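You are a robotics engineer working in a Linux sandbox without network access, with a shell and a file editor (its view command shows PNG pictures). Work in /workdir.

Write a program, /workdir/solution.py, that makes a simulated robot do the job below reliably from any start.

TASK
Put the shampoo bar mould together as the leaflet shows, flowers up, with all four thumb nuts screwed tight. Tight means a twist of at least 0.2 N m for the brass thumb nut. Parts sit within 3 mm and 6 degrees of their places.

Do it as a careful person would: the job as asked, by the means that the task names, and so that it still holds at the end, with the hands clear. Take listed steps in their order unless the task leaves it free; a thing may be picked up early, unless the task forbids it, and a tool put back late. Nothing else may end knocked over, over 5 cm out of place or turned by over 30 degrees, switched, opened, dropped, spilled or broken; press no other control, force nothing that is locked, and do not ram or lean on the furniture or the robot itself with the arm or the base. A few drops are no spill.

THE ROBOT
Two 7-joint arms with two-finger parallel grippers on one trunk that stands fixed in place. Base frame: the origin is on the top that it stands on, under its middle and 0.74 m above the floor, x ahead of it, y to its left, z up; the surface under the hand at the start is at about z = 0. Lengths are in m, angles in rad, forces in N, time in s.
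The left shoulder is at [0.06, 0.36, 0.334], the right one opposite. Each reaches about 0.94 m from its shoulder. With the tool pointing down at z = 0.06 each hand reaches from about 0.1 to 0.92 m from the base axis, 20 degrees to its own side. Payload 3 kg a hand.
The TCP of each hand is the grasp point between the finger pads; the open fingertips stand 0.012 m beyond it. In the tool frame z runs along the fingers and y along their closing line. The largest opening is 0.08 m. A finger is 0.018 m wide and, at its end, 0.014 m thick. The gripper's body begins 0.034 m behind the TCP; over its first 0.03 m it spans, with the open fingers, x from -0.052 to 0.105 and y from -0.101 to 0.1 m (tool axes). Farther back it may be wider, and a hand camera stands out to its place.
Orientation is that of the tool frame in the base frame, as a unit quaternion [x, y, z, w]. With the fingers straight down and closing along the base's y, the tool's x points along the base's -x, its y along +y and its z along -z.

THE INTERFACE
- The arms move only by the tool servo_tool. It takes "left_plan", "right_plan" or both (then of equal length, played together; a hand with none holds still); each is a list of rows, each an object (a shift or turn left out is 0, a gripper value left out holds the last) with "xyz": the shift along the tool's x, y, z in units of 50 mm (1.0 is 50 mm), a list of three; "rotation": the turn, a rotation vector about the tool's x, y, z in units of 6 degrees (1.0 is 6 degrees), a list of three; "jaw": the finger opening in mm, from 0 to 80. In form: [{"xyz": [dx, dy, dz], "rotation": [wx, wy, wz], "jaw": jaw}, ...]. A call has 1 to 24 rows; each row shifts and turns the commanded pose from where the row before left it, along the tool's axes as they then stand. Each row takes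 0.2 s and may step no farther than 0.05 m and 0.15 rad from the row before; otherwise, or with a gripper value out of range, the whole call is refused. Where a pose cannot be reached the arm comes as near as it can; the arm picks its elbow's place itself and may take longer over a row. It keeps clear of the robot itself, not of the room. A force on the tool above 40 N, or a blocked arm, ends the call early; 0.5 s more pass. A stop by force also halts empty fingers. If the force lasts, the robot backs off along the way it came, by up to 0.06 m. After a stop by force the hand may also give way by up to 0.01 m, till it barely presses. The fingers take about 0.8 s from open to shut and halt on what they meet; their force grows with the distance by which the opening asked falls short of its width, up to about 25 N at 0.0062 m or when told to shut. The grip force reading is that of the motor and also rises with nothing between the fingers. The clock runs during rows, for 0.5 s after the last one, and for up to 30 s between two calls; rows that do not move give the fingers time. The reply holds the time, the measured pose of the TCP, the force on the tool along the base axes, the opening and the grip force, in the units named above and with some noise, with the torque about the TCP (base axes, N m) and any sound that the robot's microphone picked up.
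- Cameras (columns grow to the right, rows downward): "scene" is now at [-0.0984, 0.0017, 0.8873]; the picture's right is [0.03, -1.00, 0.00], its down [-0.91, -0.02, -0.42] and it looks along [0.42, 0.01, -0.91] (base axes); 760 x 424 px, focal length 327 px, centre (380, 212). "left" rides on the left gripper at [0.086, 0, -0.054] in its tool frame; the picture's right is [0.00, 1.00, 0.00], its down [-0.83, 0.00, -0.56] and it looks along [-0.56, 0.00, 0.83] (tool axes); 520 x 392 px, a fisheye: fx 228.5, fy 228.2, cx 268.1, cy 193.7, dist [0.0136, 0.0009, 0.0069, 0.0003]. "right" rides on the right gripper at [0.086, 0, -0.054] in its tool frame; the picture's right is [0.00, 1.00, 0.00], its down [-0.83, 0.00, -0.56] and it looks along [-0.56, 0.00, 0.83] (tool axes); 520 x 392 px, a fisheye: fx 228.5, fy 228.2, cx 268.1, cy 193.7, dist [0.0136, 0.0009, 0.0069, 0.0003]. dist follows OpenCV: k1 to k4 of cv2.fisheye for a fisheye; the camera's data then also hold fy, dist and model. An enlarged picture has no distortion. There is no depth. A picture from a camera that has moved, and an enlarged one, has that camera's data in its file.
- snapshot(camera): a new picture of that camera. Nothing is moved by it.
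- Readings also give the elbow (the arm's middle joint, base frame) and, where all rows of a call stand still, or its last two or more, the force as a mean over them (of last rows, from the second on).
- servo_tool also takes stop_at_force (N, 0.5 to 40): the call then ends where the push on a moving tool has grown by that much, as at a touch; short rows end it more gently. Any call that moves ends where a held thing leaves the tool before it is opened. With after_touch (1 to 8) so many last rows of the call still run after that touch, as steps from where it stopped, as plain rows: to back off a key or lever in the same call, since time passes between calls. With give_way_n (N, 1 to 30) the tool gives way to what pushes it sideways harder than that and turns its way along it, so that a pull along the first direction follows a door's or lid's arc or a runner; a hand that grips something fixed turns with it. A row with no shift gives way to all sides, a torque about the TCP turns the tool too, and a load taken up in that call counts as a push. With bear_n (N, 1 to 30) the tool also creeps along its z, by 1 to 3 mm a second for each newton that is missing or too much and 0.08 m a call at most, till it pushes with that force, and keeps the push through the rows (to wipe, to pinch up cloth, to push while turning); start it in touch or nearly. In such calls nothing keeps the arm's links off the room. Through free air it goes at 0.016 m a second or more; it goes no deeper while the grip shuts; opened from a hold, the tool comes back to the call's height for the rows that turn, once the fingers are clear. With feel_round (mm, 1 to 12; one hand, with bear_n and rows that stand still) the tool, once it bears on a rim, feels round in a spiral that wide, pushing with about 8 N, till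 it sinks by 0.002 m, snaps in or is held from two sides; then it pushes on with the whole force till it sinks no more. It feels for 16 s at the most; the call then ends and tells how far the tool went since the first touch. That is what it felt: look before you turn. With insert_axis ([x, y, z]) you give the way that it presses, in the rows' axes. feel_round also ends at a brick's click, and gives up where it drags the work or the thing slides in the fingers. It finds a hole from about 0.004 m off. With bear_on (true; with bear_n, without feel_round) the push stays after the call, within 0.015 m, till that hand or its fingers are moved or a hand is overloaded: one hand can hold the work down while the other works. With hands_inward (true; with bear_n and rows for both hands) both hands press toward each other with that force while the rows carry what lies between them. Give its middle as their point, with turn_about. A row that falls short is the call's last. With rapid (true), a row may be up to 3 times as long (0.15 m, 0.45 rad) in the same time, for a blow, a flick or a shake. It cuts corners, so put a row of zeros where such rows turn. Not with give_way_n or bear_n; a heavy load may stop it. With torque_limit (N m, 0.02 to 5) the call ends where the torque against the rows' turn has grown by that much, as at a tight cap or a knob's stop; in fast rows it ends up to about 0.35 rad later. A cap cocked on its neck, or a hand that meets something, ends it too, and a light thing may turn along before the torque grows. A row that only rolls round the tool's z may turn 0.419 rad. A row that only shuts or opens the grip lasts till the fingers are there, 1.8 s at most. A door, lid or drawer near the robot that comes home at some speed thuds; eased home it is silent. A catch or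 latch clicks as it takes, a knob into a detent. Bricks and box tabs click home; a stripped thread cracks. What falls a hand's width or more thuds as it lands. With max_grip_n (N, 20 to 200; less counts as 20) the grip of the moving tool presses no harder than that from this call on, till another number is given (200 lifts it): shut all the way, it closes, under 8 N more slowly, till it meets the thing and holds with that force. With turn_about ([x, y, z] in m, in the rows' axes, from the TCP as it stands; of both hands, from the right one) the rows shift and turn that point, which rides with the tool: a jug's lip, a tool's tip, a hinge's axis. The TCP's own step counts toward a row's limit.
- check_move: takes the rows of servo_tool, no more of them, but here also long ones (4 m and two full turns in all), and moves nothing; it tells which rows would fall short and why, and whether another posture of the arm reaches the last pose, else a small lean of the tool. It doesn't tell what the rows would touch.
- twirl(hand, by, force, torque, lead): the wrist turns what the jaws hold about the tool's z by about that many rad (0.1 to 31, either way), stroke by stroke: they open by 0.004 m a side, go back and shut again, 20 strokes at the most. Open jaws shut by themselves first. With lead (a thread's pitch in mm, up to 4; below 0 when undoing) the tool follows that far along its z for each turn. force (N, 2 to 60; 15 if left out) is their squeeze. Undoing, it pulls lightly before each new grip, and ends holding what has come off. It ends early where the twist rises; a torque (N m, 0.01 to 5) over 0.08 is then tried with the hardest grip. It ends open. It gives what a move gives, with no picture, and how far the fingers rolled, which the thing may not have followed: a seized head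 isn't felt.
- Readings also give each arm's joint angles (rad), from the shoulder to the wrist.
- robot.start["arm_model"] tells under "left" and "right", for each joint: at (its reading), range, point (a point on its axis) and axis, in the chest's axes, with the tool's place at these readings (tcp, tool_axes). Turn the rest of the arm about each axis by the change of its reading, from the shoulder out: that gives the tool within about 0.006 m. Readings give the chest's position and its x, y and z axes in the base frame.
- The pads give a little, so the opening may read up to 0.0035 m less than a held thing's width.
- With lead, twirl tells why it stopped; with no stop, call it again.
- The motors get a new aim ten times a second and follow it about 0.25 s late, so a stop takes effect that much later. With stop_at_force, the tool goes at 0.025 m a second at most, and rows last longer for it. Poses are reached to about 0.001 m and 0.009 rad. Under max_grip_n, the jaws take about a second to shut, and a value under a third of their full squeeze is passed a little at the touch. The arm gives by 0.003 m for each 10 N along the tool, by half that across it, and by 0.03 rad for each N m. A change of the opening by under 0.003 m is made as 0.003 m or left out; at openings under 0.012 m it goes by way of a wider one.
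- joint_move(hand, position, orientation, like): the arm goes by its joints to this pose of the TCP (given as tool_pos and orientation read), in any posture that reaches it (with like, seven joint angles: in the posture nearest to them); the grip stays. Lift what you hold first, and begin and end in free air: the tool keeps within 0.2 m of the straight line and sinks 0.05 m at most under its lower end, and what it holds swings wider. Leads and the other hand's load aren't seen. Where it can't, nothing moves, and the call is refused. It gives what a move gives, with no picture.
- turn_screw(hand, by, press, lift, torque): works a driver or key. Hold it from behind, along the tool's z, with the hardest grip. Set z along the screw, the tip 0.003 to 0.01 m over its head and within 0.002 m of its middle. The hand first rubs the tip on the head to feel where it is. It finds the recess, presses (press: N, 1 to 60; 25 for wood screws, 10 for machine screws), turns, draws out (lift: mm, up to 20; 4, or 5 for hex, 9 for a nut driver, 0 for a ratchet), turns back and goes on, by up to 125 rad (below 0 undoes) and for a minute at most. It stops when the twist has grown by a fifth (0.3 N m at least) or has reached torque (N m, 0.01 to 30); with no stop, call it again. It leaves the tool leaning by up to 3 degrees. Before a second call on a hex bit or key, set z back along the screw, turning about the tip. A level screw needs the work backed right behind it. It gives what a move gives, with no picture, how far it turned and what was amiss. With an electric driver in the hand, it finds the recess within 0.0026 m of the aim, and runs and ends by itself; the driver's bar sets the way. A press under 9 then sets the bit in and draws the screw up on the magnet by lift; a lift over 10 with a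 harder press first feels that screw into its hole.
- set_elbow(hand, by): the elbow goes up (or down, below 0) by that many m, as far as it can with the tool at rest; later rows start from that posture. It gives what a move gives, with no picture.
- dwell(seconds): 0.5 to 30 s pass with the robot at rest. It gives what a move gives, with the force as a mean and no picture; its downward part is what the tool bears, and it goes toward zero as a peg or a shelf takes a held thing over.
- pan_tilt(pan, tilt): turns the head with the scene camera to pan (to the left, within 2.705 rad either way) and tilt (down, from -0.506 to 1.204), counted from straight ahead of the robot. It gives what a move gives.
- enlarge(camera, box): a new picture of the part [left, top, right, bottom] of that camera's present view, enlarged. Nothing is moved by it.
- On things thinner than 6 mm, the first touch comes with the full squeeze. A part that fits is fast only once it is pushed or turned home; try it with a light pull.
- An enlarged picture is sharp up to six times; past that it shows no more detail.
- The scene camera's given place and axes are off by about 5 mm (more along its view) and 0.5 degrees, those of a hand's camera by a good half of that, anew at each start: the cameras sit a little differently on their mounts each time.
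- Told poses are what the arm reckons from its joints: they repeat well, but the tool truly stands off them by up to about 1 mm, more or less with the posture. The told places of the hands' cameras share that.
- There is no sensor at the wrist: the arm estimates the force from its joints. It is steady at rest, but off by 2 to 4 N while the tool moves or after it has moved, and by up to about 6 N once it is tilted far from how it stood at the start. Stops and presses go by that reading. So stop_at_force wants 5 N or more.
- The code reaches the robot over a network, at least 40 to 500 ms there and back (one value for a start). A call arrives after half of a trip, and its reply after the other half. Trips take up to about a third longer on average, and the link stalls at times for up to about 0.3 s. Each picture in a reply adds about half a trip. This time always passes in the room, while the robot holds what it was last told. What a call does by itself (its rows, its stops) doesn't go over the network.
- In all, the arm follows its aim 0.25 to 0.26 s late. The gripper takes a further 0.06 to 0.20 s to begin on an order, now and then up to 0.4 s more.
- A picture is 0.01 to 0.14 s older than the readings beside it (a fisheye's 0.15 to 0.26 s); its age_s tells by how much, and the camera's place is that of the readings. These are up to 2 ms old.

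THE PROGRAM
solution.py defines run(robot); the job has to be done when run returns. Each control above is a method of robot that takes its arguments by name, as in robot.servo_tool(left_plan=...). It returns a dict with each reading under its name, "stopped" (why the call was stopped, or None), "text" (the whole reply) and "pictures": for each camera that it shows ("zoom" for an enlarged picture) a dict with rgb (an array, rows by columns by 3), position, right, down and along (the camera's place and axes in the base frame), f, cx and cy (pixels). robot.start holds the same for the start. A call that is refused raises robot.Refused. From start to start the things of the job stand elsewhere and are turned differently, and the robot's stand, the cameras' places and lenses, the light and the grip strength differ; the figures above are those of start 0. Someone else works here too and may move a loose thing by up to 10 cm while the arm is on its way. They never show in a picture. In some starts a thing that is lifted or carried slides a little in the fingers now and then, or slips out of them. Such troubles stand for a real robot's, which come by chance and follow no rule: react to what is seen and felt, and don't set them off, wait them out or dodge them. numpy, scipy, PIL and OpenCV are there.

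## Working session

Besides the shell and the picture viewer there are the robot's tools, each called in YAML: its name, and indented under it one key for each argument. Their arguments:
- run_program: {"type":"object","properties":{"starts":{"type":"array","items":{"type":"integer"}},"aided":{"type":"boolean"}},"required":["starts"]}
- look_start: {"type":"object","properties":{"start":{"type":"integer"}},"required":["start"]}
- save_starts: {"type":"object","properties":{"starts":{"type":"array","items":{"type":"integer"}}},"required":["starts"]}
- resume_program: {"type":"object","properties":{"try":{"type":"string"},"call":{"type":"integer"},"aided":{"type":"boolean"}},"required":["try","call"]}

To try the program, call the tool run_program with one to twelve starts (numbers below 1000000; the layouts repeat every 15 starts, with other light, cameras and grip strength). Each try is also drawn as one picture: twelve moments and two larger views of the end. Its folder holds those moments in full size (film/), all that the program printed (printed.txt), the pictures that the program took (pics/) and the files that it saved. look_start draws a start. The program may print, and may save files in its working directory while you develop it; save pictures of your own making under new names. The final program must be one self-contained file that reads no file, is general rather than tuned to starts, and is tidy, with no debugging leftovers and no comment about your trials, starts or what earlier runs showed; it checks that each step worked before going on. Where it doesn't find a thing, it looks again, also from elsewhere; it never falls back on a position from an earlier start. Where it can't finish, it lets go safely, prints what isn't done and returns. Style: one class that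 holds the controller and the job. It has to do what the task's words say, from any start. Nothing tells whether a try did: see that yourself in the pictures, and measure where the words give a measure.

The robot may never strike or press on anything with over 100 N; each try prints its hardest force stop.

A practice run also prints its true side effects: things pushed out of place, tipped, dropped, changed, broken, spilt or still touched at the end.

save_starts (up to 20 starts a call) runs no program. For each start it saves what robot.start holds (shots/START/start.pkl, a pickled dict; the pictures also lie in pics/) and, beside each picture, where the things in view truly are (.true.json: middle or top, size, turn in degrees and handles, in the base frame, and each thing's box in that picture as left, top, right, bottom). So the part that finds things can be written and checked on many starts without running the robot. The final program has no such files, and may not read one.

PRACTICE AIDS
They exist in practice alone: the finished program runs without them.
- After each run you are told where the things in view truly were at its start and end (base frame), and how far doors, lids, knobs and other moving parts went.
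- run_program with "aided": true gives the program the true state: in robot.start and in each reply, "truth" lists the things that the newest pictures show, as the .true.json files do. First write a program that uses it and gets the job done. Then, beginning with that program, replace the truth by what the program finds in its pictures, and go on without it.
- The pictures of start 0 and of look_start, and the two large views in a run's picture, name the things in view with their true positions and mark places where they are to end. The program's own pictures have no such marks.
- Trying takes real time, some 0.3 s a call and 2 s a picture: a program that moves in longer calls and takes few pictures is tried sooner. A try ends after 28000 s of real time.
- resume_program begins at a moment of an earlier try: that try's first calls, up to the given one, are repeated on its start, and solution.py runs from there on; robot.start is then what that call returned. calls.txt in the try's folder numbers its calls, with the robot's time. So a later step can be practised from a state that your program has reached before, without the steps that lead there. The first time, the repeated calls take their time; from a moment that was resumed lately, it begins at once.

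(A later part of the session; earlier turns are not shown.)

```bash
cd /workdir && grep -B12 -A32 MISHAP runs/018_start124/log.txt | grep -v "fit#.*\(find_\|survey\)" | cut -c1-250 | head -40; echo; grep -B8 -A6 MISHAP runs/018_start121/log.txt | cut -c1-250; grep -E "SURVEY|TAKE|DONE" runs/018_start12[148]/log.txt | cut -c1-200
```

```text
TAKE flower plate [ 472.3 -157.2    8.1  175.2    0.2    0.2] right grip [-42.   0.  17. 180.   0.   0.] roll 0 cost 10.1 open 62/62 drop 6.0 goal [332.9 121.5  27.5 163.    0.1  -0.1]
  60 96.9s servo r [329.9  66.  210.7 -17.    0.2   0.1] w 62.3 F [ 0.6  0.6 -2.5] T [0.08, -0.04, 0.02]  
  61 99.9s joint r [ 513.  -160.   209.9   -4.7   -0.1    0. ] w 62.3 F [-0.1  0.  -1.1] T [0.03, -0.13, -0.05]  
  62 102.5s servo r [ 513.6 -160.8   85.1   -4.6   -0.1    0.1] w 70.4 F [-0.8 -0.7 -0.8] T [0.09, -0.2, -0.06]  
    fit#57 v25 measure_loose flower plate [ 472.6 -157.7    8.3  175.2   -0.2    0. ] d [-0.4  0.4  0.1  0.  -0.2  0. ] sup 0.96 sure 0.96 n 188 truth-est [ 0.4  0.7 -0.1] yaw -0.2 tilt 0
    fit#58 v25 measure_loose short divider [ 427.3 -205.3    8.    -0.4    0.2   -0.3] d [-0.8  1.3 -0.2 -0.3  0.2 -0.3] sup 0.89 sure 0.75 n 129 truth-est [0.7 0.2 0.5] yaw 0.4 tilt 0
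  64 104.9s servo r [ 514.5 -161.3   50.2   -4.6   -0.1    0.1] w 62.3 F [0.5 2.  0.1] T [-0.21, -0.02, 0.03]  
    fit#59 v26 measure_loose flower plate [ 472.8 -157.6    8.3  175.2   -0.1    0. ] d [-0.2 -0.   0.1  0.  -0.1 -0. ] sup 0.95 sure 0.96 n 186 truth-est [ 0.2  0.6 -0.1] yaw -0.2 tilt 0
  66 107.5s servo r [ 514.  -160.9   25.3   -4.6   -0.1    0.1] w 62.3 F [ 0.8 -0.1 -0.8] T [-0.03, 0.06, 0.05] {'stop_at_force': 8} 
  67 109.3s servo r [ 513.9 -161.    25.5   -4.6   -0.1    0.1] w 47.3 F [ 1.1  0.1 -1. ] T [-0.05, 0.04, 0.08]  
  68 110.8s servo r [ 514.5 -161.3   39.8   -4.7    0.3    0.1] w 47.3 F [ 0.5  0.3 -2.4] T [0.05, -0.1, -0.02] {'stop_at_force': 15} 
  69 112.1s servo r [ 513.8 -161.5   85.1   -4.6   -0.1    0.2] w 5.7 F [-0.3  0.3 -1.8] T [0.06, -0.1, -0.01]  STOP stopped in row 2 (right hand): the held thing left the tool; the commanded pose is now the measured one
MISHAP the hand was held up on its way [([0.317, 0.07, 0.033], -17.0, 0), ([0.473, -0.157, 0.013], -5.0, 0)]
  70 113.4s servo r [ 514.  -161.5   84.9   -4.6   -0.1    0.2] w 12.1 F [-0.3  0.5 -1.8] T [0.02, -0.13, -0.01]  
  71 115.0s servo r [ 513.4 -161.9  210.1   -4.7   -0.1    0.2] w 12.1 F [-0.2  0.8 -1.6] T [-0.09, -0.12, -0.01]  
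  72 118.1s joint r [ 566.9 -411.   642.8   -5.6    0.1   -0.2] w 12.1 F [ 0.  -0.1 -0.4] T [0.0, -0.06, -0.06] {'unlike': [-0.78, 0.0, 0.78, -0.01, -0.0, 0.01, -0.0]} 
SURVEY missing []
      flower plate [ 478.3 -160.2    8.2  174.     0.2    0. ] truth-est [-0.3  2.2 -0. ] yaw 0.0 tilt 0
      short wall [369.1 372.1   8.1  -0.2   0.   -0.1] truth-est [-1.1 -0.2  0.4] yaw 0.2 tilt 0
      short wall [369.3 418.3   8.1  -0.2   0.1   0.1] truth-est [-1.3 -0.3  0.4] yaw 0.2 tilt 0
      long wall [369.1 326.3   8.2  -0.2   0.    0.1] truth-est [-1.1 -0.3 -0.3] yaw 0.2 tilt 0
      long wall [369.1 280.2   8.2  -0.2  -0.1   0.2] truth-est [-1.1 -0.2 -0.3] yaw 0.2 tilt 0
      thumb nut [ 199.  -170.8    4.2    0.2  -23.3   -0.7] truth-est [ 2.7  1.8 -0.6] yaw -26.2 tilt 38
      thumb nut [  57.5 -234.1    0.     0.    -0.    -0. ] truth-est [ 0.5  1.1 -0. ] yaw -64.0 tilt 0
      thumb nut [ 262.4 -106.2    8.2   -0.    -0.    -0. ] truth-est [-0.4  1.2 -0.2] yaw -40.0 tilt 0
      thumb nut [70.8 43.   0.  -0.  -0.   0. ] truth-est [ 0.2  0.  -0. ] yaw 13.0 tilt 0
      clamp bar [330.1 499.6   8.1  13.4  -0.    0.1] truth-est [-1.1 -0.6 -0.1] yaw 0.6 tilt 0

  64 89.5s joint l [ 427.4 -145.7  209.8   -0.1    0.2   -0.5] w 61.4 F [-1.2  1.6  1.5] T [-0.12, -0.02, -0.13]  
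  65 91.1s servo l [ 427.4 -146.    85.7   -0.2    0.1   -0.6] w 61.4 F [-0.1  0.3 -0.1] T [0.0, 0.13, 0.0]  
    fit#61 v29 measure_loose flower plate [ 426.7 -148.3    8.3   -0.     0.3    0. ] d [-0.8 -1.8  0.1  0.   0.3  0. ] sup 0.93 sure 0.93 n 172 truth-est [ 1.3  0.3 -0.1] yaw 0.0 tilt 0
    fit#62 v29 measure_loose clamp bar [ 306.9 -150.     7.3   90.1   -0.2    0.1] d [-1.4  1.7 -0.9  0.1 -0.2 -0. ] sup 0.87 sure 0.83 n 226 truth-est [1.1 0.  0.7] yaw -0.1 tilt 0
    fit#63 v29 measure_loose short divider [ 426.6 -204.9    8.     0.    -0.    -0.3] d [-2.8 -0.3 -0.2 -0.3 -0.  -0.2] sup 0.71 sure 0.54 n 121 truth-est [ 1.4 -0.2  0.5] yaw -0.0 tilt 0
    fit#64 v29 measure_loose short divider [ 426.6 -204.9    8.     0.    -0.    -0.3] d [-0. -0. -0. -0.  0.  0.] sup 0.71 sure 0.54 n 121 truth-est [ 1.4 -0.1  0.5] yaw -0.0 tilt 0
  67 92.8s servo l [ 426.8 -147.9   50.4   -0.2    0.2   -0. ] w 52.6 F [0.7 0.9 1.3] T [0.08, 0.16, -0.1]  
    fit#65 v30 measure_loose flower plate [ 428.  -148.3    8.3   -2.7    0.    -0.2] d [ 1.3 -0.   0.1 -0.2  0.  -2.6] sup 0.44 sure 0.28 n 178 truth-est [14.  48.3 -0.1] yaw -0.3 tilt 0
MISHAP the flower plate isn't where it was [([0.258, 0.109, 0.033], 97.0, 0), ([0.442, -0.1, 0.013], -3.0, 0)]
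  69 94.4s servo l [ 427.3 -148.5  209.9   -0.1    0.1   -0.1] w 52.6 F [-0.4  1.   0.2] T [-0.01, 0.0, -0.07]  
  70 96.8s joint l [566.7 411.8 643.    5.7  -0.3  -0.4] w 52.6 F [-0.1  0.1  0.2] T [0.09, 0.07, 0.03] {'unlike': [-0.14, -0.0, 0.13, 0.0, 0.0, -0.0, -0.0]} 
    fit#66 v31,32,33,34 find_base base [284.3 112.2   8.3 -83.2   0.1  -0.1] d [ 1.4 -0.3  0.1  0.1  0.1  0.3] sup 0.90 sure 0.87 n 931 truth-est [-0.5 -0.2 -0.3] yaw 0.2 tilt 0
    fit#67 v31,32,33,34 find_parts flower plate [443.5 -99.6   8.2 177.6   0.4  -0. ] d [ 0.6 -0.4  0.  -0.   0.4  0.6] sup 0.94 sure 0.93 n 131 truth-est [-1.4 -0.4 -0. ] yaw -0.6 tilt 0
    fit#68 v31,32,33,34 find_parts short wall [367.1 372.9   8.1   0.3  -0.2  -0. ] d [-0.9  0.9 -0.1 -0.  -0.2  0.3] sup 0.62 sure 0.62 n 335 truth-est [ 1.  -0.9  0.4] yaw -0.3 tilt 0
    fit#69 v31,32,33,34 find_parts short wall [366.9 419.    8.1   0.3  -0.1   0.2] d [ 0.9  1.  -0.1  0.2 -0.1  0.3] sup 0.69 sure 0.69 n 341 truth-est [ 1.1 -0.9  0.4] yaw -0.3 tilt 0
runs/018_start121/log.txt:SURVEY missing ['thumb nut']
runs/018_start121/log.txt:DONE set_up  fitted 0 call 42 t 58 real 272 s
runs/018_start121/log.txt:TAKE flower plate [429.4 -69.5   8.3   0.2  -0.4  -0. ] left grip [  0.   0.  17. 180.   0.   0.] roll 0 cost 2.9 open 62/62 drop 0.0 goal [257.3 109.1  27.6  96.8  -0.   -0.
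runs/018_start121/log.txt:DONE fill flower plate fitted 1 call 62 t 84 real 152 s
runs/018_start121/log.txt:TAKE flower plate [ 427.5 -146.6    8.5   -0.1   -0.    -0.6] left grip [ 0.  0. 17.  0.  0.  0.] roll 0 cost 9.8 open 53/57 drop 6.0 goal [309.7 115.5  27.6 -83.5   0.1   0.
runs/018_start121/log.txt:SURVEY missing ['thumb nut']
runs/018_start121/log.txt:TAKE flower plate [443.5 -99.6   8.2 177.6   0.4  -0. ] left grip [ 0.  0. 17.  0.  0.  0.] roll 0 cost 6.9 open 62/53 drop 6.0 goal [311.2 115.4  27.8 -83.2   0.1  -0.1]
runs/018_start121/log.txt:DONE fill flower plate fitted 1 call 101 t 138 real 252 s
runs/018_start124/log.txt:SURVEY missing []
runs/018_start124/log.txt:DONE set_up  fitted 0 call 27 t 44 real 226 s
runs/018_start124/log.txt:TAKE flower plate [428.3 -71.3   8.2  -0.1  -0.2  -0. ] right grip [14.  0. 17.  0.  0.  0.] roll 0 cost 5.6 open 62/62 drop 0.0 goal [317.8  69.9  27.7 -17.   -0.   -0. ]
runs/018_start124/log.txt:DONE fill flower plate fitted 1 call 59 t 94 real 294 s
runs/018_start124/log.txt:TAKE flower plate [ 472.3 -157.2    8.1  175.2    0.2    0.2] right grip [-42.   0.  17. 180.   0.   0.] roll 0 cost 10.1 open 62/62 drop 6.0 goal [332.9 121.5  27.5 163.    
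runs/018_start124/log.txt:SURVEY missing []
runs/018_start124/log.txt:TAKE flower plate [ 478.3 -160.2    8.2  174.     0.2    0. ] right grip [-42.   0.  17.   0.   0.   0.] roll 0 cost 10.5 open 62/62 drop 6.0 goal [333.5 121.6  27.8 163.    
runs/018_start124/log.txt:DONE fill flower plate fitted 1 call 83 t 137 real 187 s
runs/018_start128/log.txt:SURVEY missing []
runs/018_start128/log.txt:DONE set_up  fitted 0 call 27 t 34 real 161 s
runs/018_start128/log.txt:TAKE flower plate [ 426.9 -170.     8.3   -0.4   -0.3    0. ] right grip [ 14.   0.  17. 180.   0.   0.] roll 0 cost 3.7 open 62/62 drop 0.0 goal [306.4  11.3  27.7 -90.5   0
runs/018_start128/log.txt:DONE fill flower plate fitted 1 call 47 t 65 real 157 s
runs/018_start128/log.txt:TAKE flower plate [ 428.2 -246.5    8.7   -0.5   -0.    -0.6] left grip [  0.   0.  17. 180.   0.   0.] roll 0 cost 11.1 open 53/57 drop 6.0 goal [360.7  10.4  27.4  89.6  -0
runs/018_start128/log.txt:DONE fill flower plate fitted 2 call 69 t 94 real 153 s
runs/018_start128/log.txt:TAKE short wall [370.6 273.1   8.1  -0.5  -0.2   0. ] left grip [ 0.  0. 45.  0.  0.  0.] roll 0 cost 2.0 open 26/26 drop 0.0 goal [ 331.5   95.6   22.3 -179.7    0.2   -0. ]
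runs/018_start128/log.txt:DONE fill short wall fitted 3 call 108 t 132 real 312 s
runs/018_start128/log.txt:TAKE short wall [367.2 317.5   7.9   0.3  -0.2   0.3] left grip [ 0.  0. 45.  0.  0.  0.] roll 0 cost 1.2 open 26/26 drop 0.0 goal [334.5 -74.   23.3   0.3   0.   -0.1]
runs/018_start128/log.txt:DONE fill short wall fitted 3 call 110 t 138 real 16 s
```

```bash
cd /workdir && for d in runs/01[123]_start*; do echo == $d; grep -n -E "MISHAP|left the tool|^TAKE|^PLAN|sound|thud" $d/log.txt | grep -B1 -E "MISHAP|left the|sound|thud" | cut -c1-220 | head -12; done; grep -h -i -E "sound|thud|click" runs/018*/log.txt | head
```

```text
== runs/011_start1
32:TAKE flower plate [428. -70.   8.   0.   0.   0.] right grip [ 0.  0. 17.  0.  0.  0.] roll 0 cost 3.1 open 62/62 drop 0.0
80:MISHAP the flower plate doesn't go in
== runs/012_start1
== runs/012_start16
== runs/012_start31
== runs/013_start0
301:TAKE clamp bar [458. 498.   8. -18.   0.   0.] left grip [ 2.5  0.  18.6  0.  12.   0. ] roll 0 cost 5.0 open 34/34 drop 0.0
322:MISHAP the clamp bar can't be fitted as it is held [('clamp bar', [0.21, 0.127, 0.085], -103.0, 4), ('clamp bar', [0.404, 0.08, 0.081], -103.0, 0)]
--
417:TAKE thumb nut [ 240. -320.    0.  108.    0.    0.] left grip [  0.    0.   14.5 140.    0.    0. ] roll 0 cost 5.1 open 40/40 drop 0.0
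420:MISHAP joint_move was refused: it found no way there; nothing moved [('brass thumb nut', [0.421, 0.153, 0.093], 169.0, 0), ('brass thumb nut', [0.384, 0.006, 0.094], 176.0, 0), ('brass thumb nut', [0.24, -0.32, 0.007
423:TAKE thumb nut [ 240. -320.    0.  108.    0.    0.] left grip [  0.    0.   14.5 140.    0.    0. ] roll 0 cost 5.4 open 40/40 drop 0.0
425:MISHAP joint_move was refused: it found no way there; nothing moved [('brass thumb nut', [0.421, 0.153, 0.093], 169.0, 0), ('brass thumb nut', [0.384, 0.006, 0.094], 176.0, 0), ('brass thumb nut', [0.24, -0.32, 0.007
427:TAKE thumb nut [ 240. -320.    0.  108.    0.    0.] left grip [  0.    0.   14.5 140.    0.    0. ] roll 0 cost 5.4 open 40/40 drop 0.0
429:MISHAP joint_move was refused: it found no way there; nothing moved [('brass thumb nut', [0.421, 0.153, 0.093], 169.0, 0), ('brass thumb nut', [0.384, 0.006, 0.094], 176.0, 0), ('brass thumb nut', [0.24, -0.32, 0.007
431:TAKE thumb nut [ 240. -320.    0.  108.    0.    0.] left grip [  0.    0.   14.5 140.    0.    0. ] roll 0 cost 5.4 open 40/40 drop 0.0
433:MISHAP joint_move was refused: it found no way there; nothing moved [('brass thumb nut', [0.421, 0.153, 0.093], 169.0, 0), ('brass thumb nut', [0.384, 0.006, 0.094], 176.0, 0), ('brass thumb nut', [0.24, -0.32, 0.007
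== runs/013_start1
45:TAKE flower plate [ 428. -148.    8.    0.    0.    0.] left grip [  0.   0.  17. 180.   0.   0.] roll 0 cost 12.2 open 53/57 drop 6.0
54:MISHAP the flower plate isn't in the fingers [('flower plate', [0.311, 0.116, 0.033], 96.0, 0), ('flower plate', [0.428, -0.148, 0.013], 0.0, 0)]
--
326:TAKE thumb nut [ 231. -155.    8.  -76.    0.    0.] left grip [   0.     0.    14.5 -100.     0.     0. ] roll 0 cost 1.9 open 40/40 drop 0.0
348:MISHAP twirl was refused: the controller broke the call off; the robot may have moved [('brass thumb nut', [0.097, -0.019, 0.007], -63.0, 0), ('brass thumb nut', [0.371, 0.021, 0.097], 44.0, 0), ('brass thumb nut', [
354:TAKE thumb nut [ 371.   21.   87. -177.    0.    0.] left grip [ 0.   0.  14.5  0.   0.   0. ] roll 0 cost 2.6 open 40/40 drop 0.0
366:MISHAP the base isn't where it was [('brass thumb nut', [0.097, -0.019, 0.007], -63.0, 0), ('brass thumb nut', [0.372, 0.022, 0.2], -173.0, 30), ('brass thumb nut', [0.273, -0.324, 0.007], -179.0, 0), ('brass thumb n
== runs/013_start13
46:TAKE flower plate [ 428. -148.    8.    0.    0.    0.] left grip [ 0.  0. 17.  0.  0.  0.] roll 0 cost 11.3 open 53/62 drop 6.0
54:  44 69.8s servo l [ 427.7 -148.2   41.2   -0.1   -0.1   -0.1] w 30.7 F [-0.6  0.2  0.6] T [-0.14, -0.16, -0.03] {'stop_at_force': 15} STOP stopped in row 4 (left hand): the held thing left the tool; the commanded pos
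55:MISHAP the hand was held up on its way [('flower plate', [0.302, 0.096, 0.033], 154.0, 0), ('flower plate', [0.428, -0.148, 0.013], 0.0, 0)]
--
296:TAKE clamp bar [ 308. -150.    8.  -90.    0.    0.] left grip [ 0.  0. 17.  0.  0.  0.] roll 0 cost 4.0 open 34/34 drop 0.0
303:MISHAP the hand was held up on its way [('clamp bar', [0.225, 0.165, 0.08], -117.0, 0), ('clamp bar', [0.277, -0.186, 0.014], -81.0, 0)]
--
365:TAKE thumb nut [ 233. -110.    8.  175.    0.    0.] left grip [ 0.   0.  14.5 60.   0.   0. ] roll 0 cost 0.5 open 40/40 drop 0.0
371:MISHAP the thumb nut isn't where it was [('brass thumb nut', [0.191, 0.095, 0.093], 126.0, 0), ('brass thumb nut', [0.233, -0.11, 0.015], 175.0, 0), ('brass thumb nut', [0.242, -0.226, 0.015], 79.0, 0), ('brass thumb
--
393:TAKE thumb nut [230.  -60.    8.2 180.    0.    0. ] right grip [   0.     0.    14.5 -100.     0.     0. ] roll 0 cost 5.7 open 40/40 drop 0.0
399:MISHAP the thumb nut isn't where it was [('brass thumb nut', [0.191, 0.095, 0.093], 126.0, 0), ('brass thumb nut', [0.231, -0.06, 0.015], 180.0, 0), ('brass thumb nut', [0.242, -0.226, 0.015], 79.0, 0), ('brass thumb
== runs/013_start16
45:TAKE flower plate [ 428. -148.    8.    0.    0.    0.] left grip [  0.   0.  17. 180.   0.   0.] roll 0 cost 12.2 open 53/53 drop 6.0
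92:MISHAP the flower plate doesn't go in [('flower plate', [0.311, 0.116, 0.033], 97.0, 0), ('flower plate', [0.258, 0.108, 0.042], 96.0, 0)]
96:      | heard: thud
99:MISHAP no flower plate is found that can be taken [('flower plate', [0.311, 0.116, 0.033], 97.0, 0), ('flower plate', [0.258, 0.109, 0.033], 96.0, 0)]
101:MISHAP no flower plate is found that can be taken [('flower plate', [0.311, 0.116, 0.033], 97.0, 0), ('flower plate', [0.258, 0.109, 0.033], 96.0, 0)]
103:MISHAP no flower plate is found that can be taken [('flower plate', [0.311, 0.116, 0.033], 97.0, 0), ('flower plate', [0.258, 0.109, 0.033], 96.0, 0)]
== runs/013_start2
221:TAKE short divider [ 378. -205.    8.    0.    0.    0.] left grip [-27.   0.  35. 180.   0.   0.] roll 0 cost 5.1 open 18/18 drop 0.0
268:MISHAP the short divider doesn't go in [('short divider', [0.283, 0.138, 0.058], -180.0, 2), ('short divider', [0.378, -0.252, 0.026], 0.0, 0)]
280:TAKE short divider [ 380. -102.    8.   45.    0.    0.] left grip [-27.   0.  29. 180.   0.   0.] roll 0 cost 3.9 open 18/18 drop 0.0
328:MISHAP the short divider doesn't go in [('short divider', [0.283, 0.138, 0.057], -180.0, 1), ('short divider', [0.378, -0.252, 0.026], 0.0, 0)]
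340:TAKE short divider [ 381. -102.    8.   45.    0.    0.] left grip [-27.   0.  29. 180.   0.   0.] roll 0 cost 3.9 open 18/18 drop 0.0
385:MISHAP the short divider doesn't go in [('short divider', [0.284, 0.138, 0.057], -180.0, 1), ('short divider', [0.378, -0.252, 0.026], 0.0, 0)]
397:TAKE short divider [ 381. -100.    8.   45.    0.    0.] left grip [-27.   0.  29. 180.   0.   0.] roll 0 cost 3.9 open 18/18 drop 0.0
445:MISHAP the short divider doesn't go in [('short divider', [0.283, 0.138, 0.056], -180.0, 1), ('short divider', [0.378, -0.252, 0.026], 0.0, 0)]
== runs/013_start3
341:TAKE thumb nut [135. -47.   0. -92.   0.   0.] right grip [   0.     0.    14.5 -160.     0.     0. ] roll 0 cost 10.5 open 40/40 drop 0.0
354:MISHAP joint_move was refused: it found no way there; nothing moved [('brass thumb nut', [0.135, -0.047, 0.007], -92.0, 0), ('brass thumb nut', [0.214, -0.125, 0.015], 72.0, 0), ('brass thumb nut', [0.251, -0.285, 0.
365:TAKE thumb nut [391. -20.   8. -90.   0.   0.] right grip [   0.     0.    14.5 -160.     0.     0. ] roll 0 cost 6.6 open 40/40 drop 0.0
376:MISHAP joint_move was refused: it found no way there; nothing moved [('brass thumb nut', [0.391, -0.02, 0.015], -90.0, 0), ('brass thumb nut', [0.214, -0.125, 0.015], 72.0, 0), ('brass thumb nut', [0.251, -0.285, 0.0
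387:TAKE thumb nut [390. -20.   8. -90.   0.   0.] right grip [   0.     0.    14.5 -160.     0.     0. ] roll 0 cost 6.7 open 40/40 drop 0.0
398:MISHAP joint_move was refused: it found no way there; nothing moved [('brass thumb nut', [0.39, -0.02, 0.015], -90.0, 0), ('brass thumb nut', [0.214, -0.125, 0.015], 72.0, 0), ('brass thumb nut', [0.251, -0.285, 0.01
409:TAKE thumb nut [391. -21.   8. -90.   0.   0.] right grip [   0.     0.    14.5 -160.     0.     0. ] roll 0 cost 6.5 open 40/40 drop 0.0
420:MISHAP joint_move was refused: it found no way there; nothing moved [('brass thumb nut', [0.391, -0.021, 0.015], -90.0, 0), ('brass thumb nut', [0.214, -0.125, 0.015], 72.0, 0), ('brass thumb nut', [0.251, -0.285, 0.
== runs/013_start5
343:TAKE thumb nut [ 310.  -150.     8.2  180.     0.     0. ] right grip [  0.    0.   14.5 -80.    0.    0. ] roll 0 cost 7.8 open 40/40 drop 0.0
364:MISHAP twirl was refused: the controller broke the call off; the robot may have moved [('brass thumb nut', [0.231, 0.159, 0.112], 81.0, 1), ('brass thumb nut', [0.172, -0.134, 0.007], 0.0, 0), ('brass thumb nut', [0.
== runs/013_start9
45:TAKE flower plate [ 428. -148.    8.    0.    0.    0.] left grip [ 0.  0. 17.  0.  0.  0.] roll 0 cost 11.8 open 53/57 drop 6.0
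51:MISHAP the flower plate isn't where it was [('flower plate', [0.317, 0.088, 0.033], -179.0, 0), ('flower plate', [0.433, -0.091, 0.013], 25.0, 0)]
--
335:TAKE clamp bar [356. 516.   0.  51.   0.   0.] left grip [27.  0. 17.  0.  0.  0.] roll 0 cost 5.6 open 29/34 drop 0.0
349:MISHAP the clamp bar can't be fitted as it is held [('clamp bar', [0.417, 0.117, 0.206], -89.0, 5), ('clamp bar', [0.217, 0.114, 0.081], -89.0, 0)]
354:TAKE clamp bar [416. 116.  75. -89.   0.   0.] right grip [  0.   0.  17. 180.   0.   0.] roll 0 cost 2.9 open 34/34 drop 0.0
399:MISHAP the clamp bar doesn't go in [('clamp bar', [0.417, 0.117, 0.09], -89.0, 0), ('clamp bar', [0.217, 0.114, 0.081], -89.0, 0)]
```

```bash
cd /workdir && grep -n -E "joint|find_parts|SURVEY" runs/018_start121/log.txt | cut -c1-210 | sed -n 20,75p; cat mont.py
```

```text
34:    fit#21 v11,12,13,14 find_parts thumb nut [ 97.8 -19.5  -0.    0.   -0.    0. ] d [-2.2  0.5 -0.   0.  -0.   0. ] sup 0.52 sure 0.43 n 37 truth-est [-0.8  0.5  0. ] yaw -63.0 tilt 0
35:    fit#22 v11,12,13,14 find_parts thumb nut [ 97.8 -19.6   0.    0.   -0.    0. ] d [-0. -0.  0.  0. -0. -0.] sup 0.52 sure 0.40 n 37 truth-est [-0.8  0.6 -0. ] yaw -63.0 tilt 0
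36:    fit#23 v11,12,13,14 find_parts thumb nut [329.3 326.6   8.2   0.    0.    0. ] d [ 1.3 -1.4  0.   0.   0.   0. ] sup 0.20 sure 0.09 n 17 truth-est [-232.3 -345.6   -8.2] yaw -63.0 tilt 0
37:    fit#24 v11,12,13,14 find_parts thumb nut [302.1 326.6   8.2  -0.   -0.    0. ] d [-1.9 -3.4 -0.   0.  -0.  -0. ] sup 0.25 sure 0.11 n 16 truth-est [-205.1 -345.6   -8.2] yaw -63.0 tilt 0
38:    fit#25 v11,12,13,14 find_parts thumb nut [425.3 327.4   8.2   0.    0.    0. ] d [ 1.3 -0.6  0.   0.   0.   0. ] sup 0.25 sure 0.05 n 7 truth-est [-328.3 -346.4   -8.2] yaw -63.0 tilt 0
39:    fit#26 v11,12,13,14 find_parts thumb nut [372.2 326.9   8.2   0.   -0.    0. ] d [-1.8 -1.1 -0.   0.  -0.   0. ] sup 0.17 sure 0.04 n 8 truth-est [-275.2 -345.9   -8.2] yaw -63.0 tilt 0
40:    fit#27 v11,12,13,14 find_parts thumb nut [343.4 327.    8.2  -0.    0.    0. ] d [ 1.4 -3.  -0.   0.   0.  -0. ] sup 0.25 sure 0.10 n 13 truth-est [-246.4 -346.    -8.2] yaw -63.0 tilt 0
41:    fit#28 v11,12,13,14 find_parts thumb nut [386.8 327.3   8.2   0.   -0.    0. ] d [-1.2 -0.7 -0.   0.  -0.   0. ] sup 0.20 sure 0.05 n 8 truth-est [-289.8 -346.3   -8.2] yaw -63.0 tilt 0
42:    fit#29 v11,12,13,14 find_parts thumb nut [405.7 327.1   8.2  -0.   -0.    0. ] d [-4.3 -0.9 -0.   0.  -0.  -0. ] sup 0.26 sure 0.06 n 7 truth-est [-308.7 -346.1   -8.2] yaw -63.0 tilt 0
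43:    fit#30 v11,12,13,14 find_parts thumb nut [356.3 330.6   8.2  -0.    0.   -0. ] d [ 0.3  0.6  0.  -0.   0.  -0. ] sup 0.06 sure 0.01 n 4 truth-est [-259.3 -349.6   -8.2] yaw -63.0 tilt 0
44:    fit#31 v11,12,13,14 find_parts clamp bar [510.  108.7   8.2  90.1  -0.    0. ] d [ 0.7 -4.   0.   0.  -0.   0.1] sup 0.46 sure 0.37 n 284 truth-est [-202.  -258.7   -0.2] yaw -0.1 tilt 0
45:    fit#32 v11,12,13,14 find_parts clamp bar [509.9 121.6   8.2  90.1   0.    0. ] d [12.9  0.  -0.  -0.   0.   0. ] sup 0.44 sure 0.36 n 295 truth-est [-201.9 -271.6   -0.2] yaw -0.1 tilt 0
46:    fit#33 v11,12,13,14 find_parts clamp bar [377.3 506.    8.1   7.3  -0.2   0.1] d [-2.9 -1.7 -0.1  0.1 -0.2  1.3] sup 0.73 sure 0.71 n 322 truth-est [ 1.7 -1.  -0.1] yaw -0.3 tilt 0
47:    fit#34 v11,12,13,14 find_parts clamp bar [380.3 493.1   7.6   7.6   0.5 -26.5] d [ -1.  -12.4  -0.2  -2.2  -1.9   2.2] sup 0.49 sure 0.42 n 311 truth-est [-1.   9.3  1.1] yaw -0.6 tilt 0
48:    fit#35 v11,12,13,14 find_parts clamp bar [ 309.1 -149.9    8.    90.3   -0.     0.1] d [ 0.1  2.9 -0.2  0.1 -0.   0.3] sup 0.85 sure 0.83 n 470 truth-est [-1.1 -0.1 -0. ] yaw -0.3 tilt 0
49:    fit#36 v11,12,13,14 find_parts long divider [494.1 111.3   8.2  90.3  -0.1  -0.6] d [ 9.3  5.9 -0.  -0.6 -0.1  0.3] sup 0.87 sure 0.87 n 289 truth-est [-0.8 -1.3 -0.1] yaw -0.3 tilt 0
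50:    fit#37 v11,12,13,14 find_parts short divider [ 440.3 -204.6    8.2    0.2    0.    -0.3] d [ 2.3  1.4 -0.  -0.3  0.   0.2] sup 0.68 sure 0.47 n 157 truth-est [-12.3  -0.5   0.3] yaw -0.2 tilt 0
51:    fit#38 v11,12,13,14 find_parts short divider [ 429.4 -204.7    8.2    0.2    0.    -0.3] d [-10.9  -0.   -0.   -0.   -0.    0. ] sup 0.85 sure 0.75 n 158 truth-est [-1.4 -0.4  0.3] yaw -0.2 tilt 0
52:    fit#39 v11,12,13,14 find_parts short divider [ 430.1 -251.8    8.2    0.2    0.    -0.2] d [-7.9  2.2 -0.  -0.2  0.   0.2] sup 0.83 sure 0.69 n 160 truth-est [-2.1 -0.3  0.3] yaw -0.2 tilt 0
53:  28 44.3s joint r [330.5  -0.1 300.6 104.1   0.2   0. ] w 79.9 F [ 0.5 -1.  -0.5] T [0.12, 0.04, -0.1]  
54:  29 46.6s joint r [ 420.3 -370.4  364.5   99.9   -0.2   -0.1] w 79.9 F [ 0.2  1.  -0.2] T [0.0, -0.05, -0.06]  
56:    fit#40 v15,16,17,18 find_parts thumb nut [104. -32.   0.   0.   0.   0.] d [0. 0. 0. 0. 0. 0.] sup 0.00 sure 0.00 n 0 truth-est [-7. 13.  0.] yaw -63.0 tilt 0
57:    fit#41 v15,16,17,18 find_parts thumb nut [264.6 258.4   8.1   0.    0.    0. ] d [-1.4 -7.6 -0.1  0.   0.   0. ] sup 0.19 sure 0.16 n 22 truth-est [-167.6 -277.4   -8.1] yaw -63.0 tilt 0
58:    fit#42 v15,16,17,18 find_parts thumb nut [285.5 -16.3   8.2  -0.    0.   -0. ] d [ 5.5 -4.3 -0.  -0.   0.  -0. ] sup 0.23 sure 0.15 n 57 truth-est [ -54.5 -138.7   -0.2] yaw -76.0 tilt 0
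59:  35 50.9s joint r [329.8   0.5 300.3 103.6  -0.    0.2] w 79.9 F [0.7 0.  0. ] T [0.06, -0.06, -0.03]  
60:  36 53.8s joint r [ 567.1 -410.6  642.8   -6.    -0.3    0.1] w 79.9 F [ 0.5  1.2 -0.4] T [-0.16, 0.06, 0.06] {'unlike': [-0.2, -0.0, 0.2, 0.0, 0.0, -0.0, 0.0]} 
61:  37 57.0s joint l [419.8 369.8 363.6 -99.8   0.2  -0. ] w 79.9 F [ 1.6 -0.4  2.1] T [0.13, 0.16, 0.0]  
63:    fit#43 v19,20,21,22 find_parts thumb nut [111.2  -5.8   0.    0.   -0.    0. ] d [-0.8  0.2  0.   0.  -0.   0. ] sup 0.91 sure 0.18 n 5 truth-est [-14.2 -13.2  -0. ] yaw -63.0 tilt 0
64:    fit#44 v19,20,21,22 find_parts thumb nut [98. -6.  0.  0.  0.  0.] d [0. 0. 0. 0. 0. 0.] sup 0.00 sure 0.00 n 0 truth-est [ -1. -13.   0.] yaw -63.0 tilt 0
65:SURVEY missing ['thumb nut']
82:  43 62.7s joint l [ 428.2  -69.9  209.7 -179.8    0.5   -0.2] w 79.9 F [0.3 1.6 0.9] T [-0.13, 0.07, -0.02]  
95:  53 76.3s joint l [257.1 109.4 209.7 -83.4  -0.2   0.2] w 47.5 F [ 0.7  0.1 -0.3] T [0.13, 0.12, -0.08]  
116:  64 89.5s joint l [ 427.4 -145.7  209.8   -0.1    0.2   -0.5] w 61.4 F [-1.2  1.6  1.5] T [-0.12, -0.02, -0.13]  
126:  70 96.8s joint l [566.7 411.8 643.    5.7  -0.3  -0.4] w 52.6 F [-0.1  0.1  0.2] T [0.09, 0.07, 0.03] {'unlike': [-0.14, -0.0, 0.13, 0.0, 0.0, -0.0, -0.0]} 
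128:    fit#67 v31,32,33,34 find_parts flower plate [443.5 -99.6   8.2 177.6   0.4  -0. ] d [ 0.6 -0.4  0.  -0.   0.4  0.6] sup 0.94 sure 0.93 n 131 truth-est [-1.4 -0.4 -0. ] yaw -0.6 tilt 0
129:    fit#68 v31,32,33,34 find_parts short wall [367.1 372.9   8.1   0.3  -0.2  -0. ] d [-0.9  0.9 -0.1 -0.  -0.2  0.3] sup 0.62 sure 0.62 n 335 truth-est [ 1.  -0.9  0.4] yaw -0.3 tilt 0
130:    fit#69 v31,32,33,34 find_parts short wall [366.9 419.    8.1   0.3  -0.1   0.2] d [ 0.9  1.  -0.1  0.2 -0.1  0.3] sup 0.69 sure 0.69 n 341 truth-est [ 1.1 -0.9  0.4] yaw -0.3 tilt 0
131:    fit#70 v31,32,33,34 find_parts long wall [367.3 327.    8.2   0.3  -0.2   0.1] d [-0.7 -1.  -0.   0.1 -0.2  0.3] sup 0.78 sure 0.74 n 424 truth-est [ 0.8 -1.  -0.3] yaw -0.3 tilt 0
132:    fit#71 v31,32,33,34 find_parts long wall [367.5 281.1   8.1   0.3  -0.2   0.2] d [-0.5 -0.9 -0.1  0.2 -0.2  0.3] sup 0.81 sure 0.76 n 419 truth-est [ 0.5 -1.  -0.3] yaw -0.3 tilt 0
133:    fit#72 v31,32,33,34 find_parts thumb nut [ 165.  -176.9    0.    -0.    -0.    -0. ] d [ 3.  -2.9  0.  -0.  -0.  -0. ] sup 0.85 sure 0.81 n 37 truth-est [-1.   0.9 -0. ] yaw 29.0 tilt 0
134:    fit#73 v31,32,33,34 find_parts thumb nut [ 232.2 -155.7    8.2    0.    -0.    -0. ] d [ 0.2  0.3  0.  -0.  -0.   0. ] sup 0.78 sure 0.74 n 35 truth-est [-1.2  0.7 -0.2] yaw -76.0 tilt 0
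135:    fit#74 v31,32,33,34 find_parts thumb nut [ 275.6 -324.6    0.    -0.    -0.1   -0. ] d [ 3.6 -4.6  0.  -0.  -0.1 -0. ] sup 0.74 sure 0.62 n 74 truth-est [-2.6  0.6 -0. ] yaw 1.0 tilt 0
136:    fit#75 v31,32,33,34 find_parts thumb nut [ 98.1 -19.5  -0.   -0.    0.    0. ] d [-1.9  0.5 -0.   0.   0.  -0. ] sup 0.49 sure 0.46 n 37 truth-est [-1.1  0.5  0. ] yaw -63.0 tilt 0
137:    fit#76 v31,32,33,34 find_parts thumb nut [ 98.  -19.5  -0.   -0.    0.    0. ] d [-0. -0.  0.  0.  0. -0.] sup 0.49 sure 0.43 n 37 truth-est [-1.   0.5  0. ] yaw -63.0 tilt 0
138:    fit#77 v31,32,33,34 find_parts thumb nut [302.  326.5   8.2  -0.   -0.    0. ] d [-2.  -1.5 -0.   0.  -0.  -0. ] sup 0.29 sure 0.14 n 17 truth-est [-205.  -345.5   -8.2] yaw -63.0 tilt 0
139:    fit#78 v31,32,33,34 find_parts thumb nut [333.5 326.6   8.2   0.    0.    0. ] d [ 1.5 -3.4 -0.   0.   0.   0. ] sup 0.18 sure 0.09 n 17 truth-est [-236.5 -345.6   -8.2] yaw -63.0 tilt 0
140:    fit#79 v31,32,33,34 find_parts thumb nut [317.6 325.7   8.2  -0.   -0.   -0. ] d [-0.4  1.7  0.  -0.  -0.  -0. ] sup 0.16 sure 0.08 n 17 truth-est [-220.6 -344.7   -8.2] yaw -63.0 tilt 0
141:    fit#80 v31,32,33,34 find_parts thumb nut [405.6 327.2   8.2   0.   -0.    0. ] d [-0.4 -2.8 -0.   0.  -0.   0. ] sup 0.27 sure 0.05 n 7 truth-est [-308.6 -346.2   -8.2] yaw -63.0 tilt 0
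142:    fit#81 v31,32,33,34 find_parts thumb nut [372.9 327.    8.2  -0.   -0.    0. ] d [-1.1 -1.  -0.   0.  -0.  -0. ] sup 0.17 sure 0.03 n 8 truth-est [-275.9 -346.    -8.2] yaw -63.0 tilt 0
143:    fit#82 v31,32,33,34 find_parts thumb nut [389.7 327.2   8.2  -0.   -0.    0. ] d [-0.3 -0.8 -0.   0.  -0.  -0. ] sup 0.24 sure 0.05 n 8 truth-est [-292.7 -346.2   -8.2] yaw -63.0 tilt 0
144:    fit#83 v31,32,33,34 find_parts thumb nut [422.6 331.8   8.2   0.   -0.   -0. ] d [-1.4  1.8 -0.  -0.  -0.   0. ] sup 0.50 sure 0.05 n 3 truth-est [-325.6 -350.8   -8.2] yaw -63.0 tilt 0
145:    fit#84 v31,32,33,34 find_parts thumb nut [420.9 331.8   8.2   0.   -0.   -0. ] d [-1.7  0.   0.  -0.  -0.   0. ] sup 0.52 sure 0.03 n 3 truth-est [-323.9 -350.8   -8.2] yaw -63.0 tilt 0
146:    fit#85 v31,32,33,34 find_parts thumb nut [357.9 326.8   8.2   0.   -0.    0. ] d [-2.1 -1.2 -0.   0.  -0.   0. ] sup 0.19 sure 0.04 n 9 truth-est [-260.9 -345.8   -8.2] yaw -63.0 tilt 0
147:    fit#86 v31,32,33,34 find_parts clamp bar [510.  108.7   8.2  90.2  -0.    0. ] d [ 0.7 -4.   0.   0.  -0.   0.2] sup 0.47 sure 0.37 n 284 truth-est [-202.  -258.7   -0.2] yaw -0.2 tilt 0
148:    fit#87 v31,32,33,34 find_parts clamp bar [509.9 121.7   8.2  90.2  -0.    0. ] d [13.  0.  0.  0.  0.  0.] sup 0.46 sure 0.37 n 295 truth-est [-201.9 -271.7   -0.2] yaw -0.2 tilt 0
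149:    fit#88 v31,32,33,34 find_parts clamp bar [377.3 506.    8.1   7.3  -0.3   0.1] d [-2.8 -1.7 -0.1  0.1 -0.3  1.3] sup 0.73 sure 0.72 n 322 truth-est [ 1.7 -1.  -0.1] yaw -0.3 tilt 0
import sys,cv2,numpy as np
# usage: mont.py cols gain files...
cols=int(sys.argv[1]); g=float(sys.argv[2]); ims=[cv2.imread(f) for f in sys.argv[3:]]
H=max(i.shape[0] for i in ims);W=max(i.shape[1] for i in ims)
M=np.zeros((H*((len(ims)+cols-1)//cols),W*cols,3),np.uint8)
for k,i in enumerate(ims):
    i=(255*(i/255.)**(1/g)).astype(np.uint8)
    cv2.putText(i,sys.argv[3+k].split('/')[-1][:-4],(3,14),0,0.5,(0,255,255),1)
    M[k//cols*H:k//cols*H+i.shape[0],k%cols*W:k%cols*W+i.shape[1]]=i
cv2.imwrite('/workdir/tmp/m.png',M)
```

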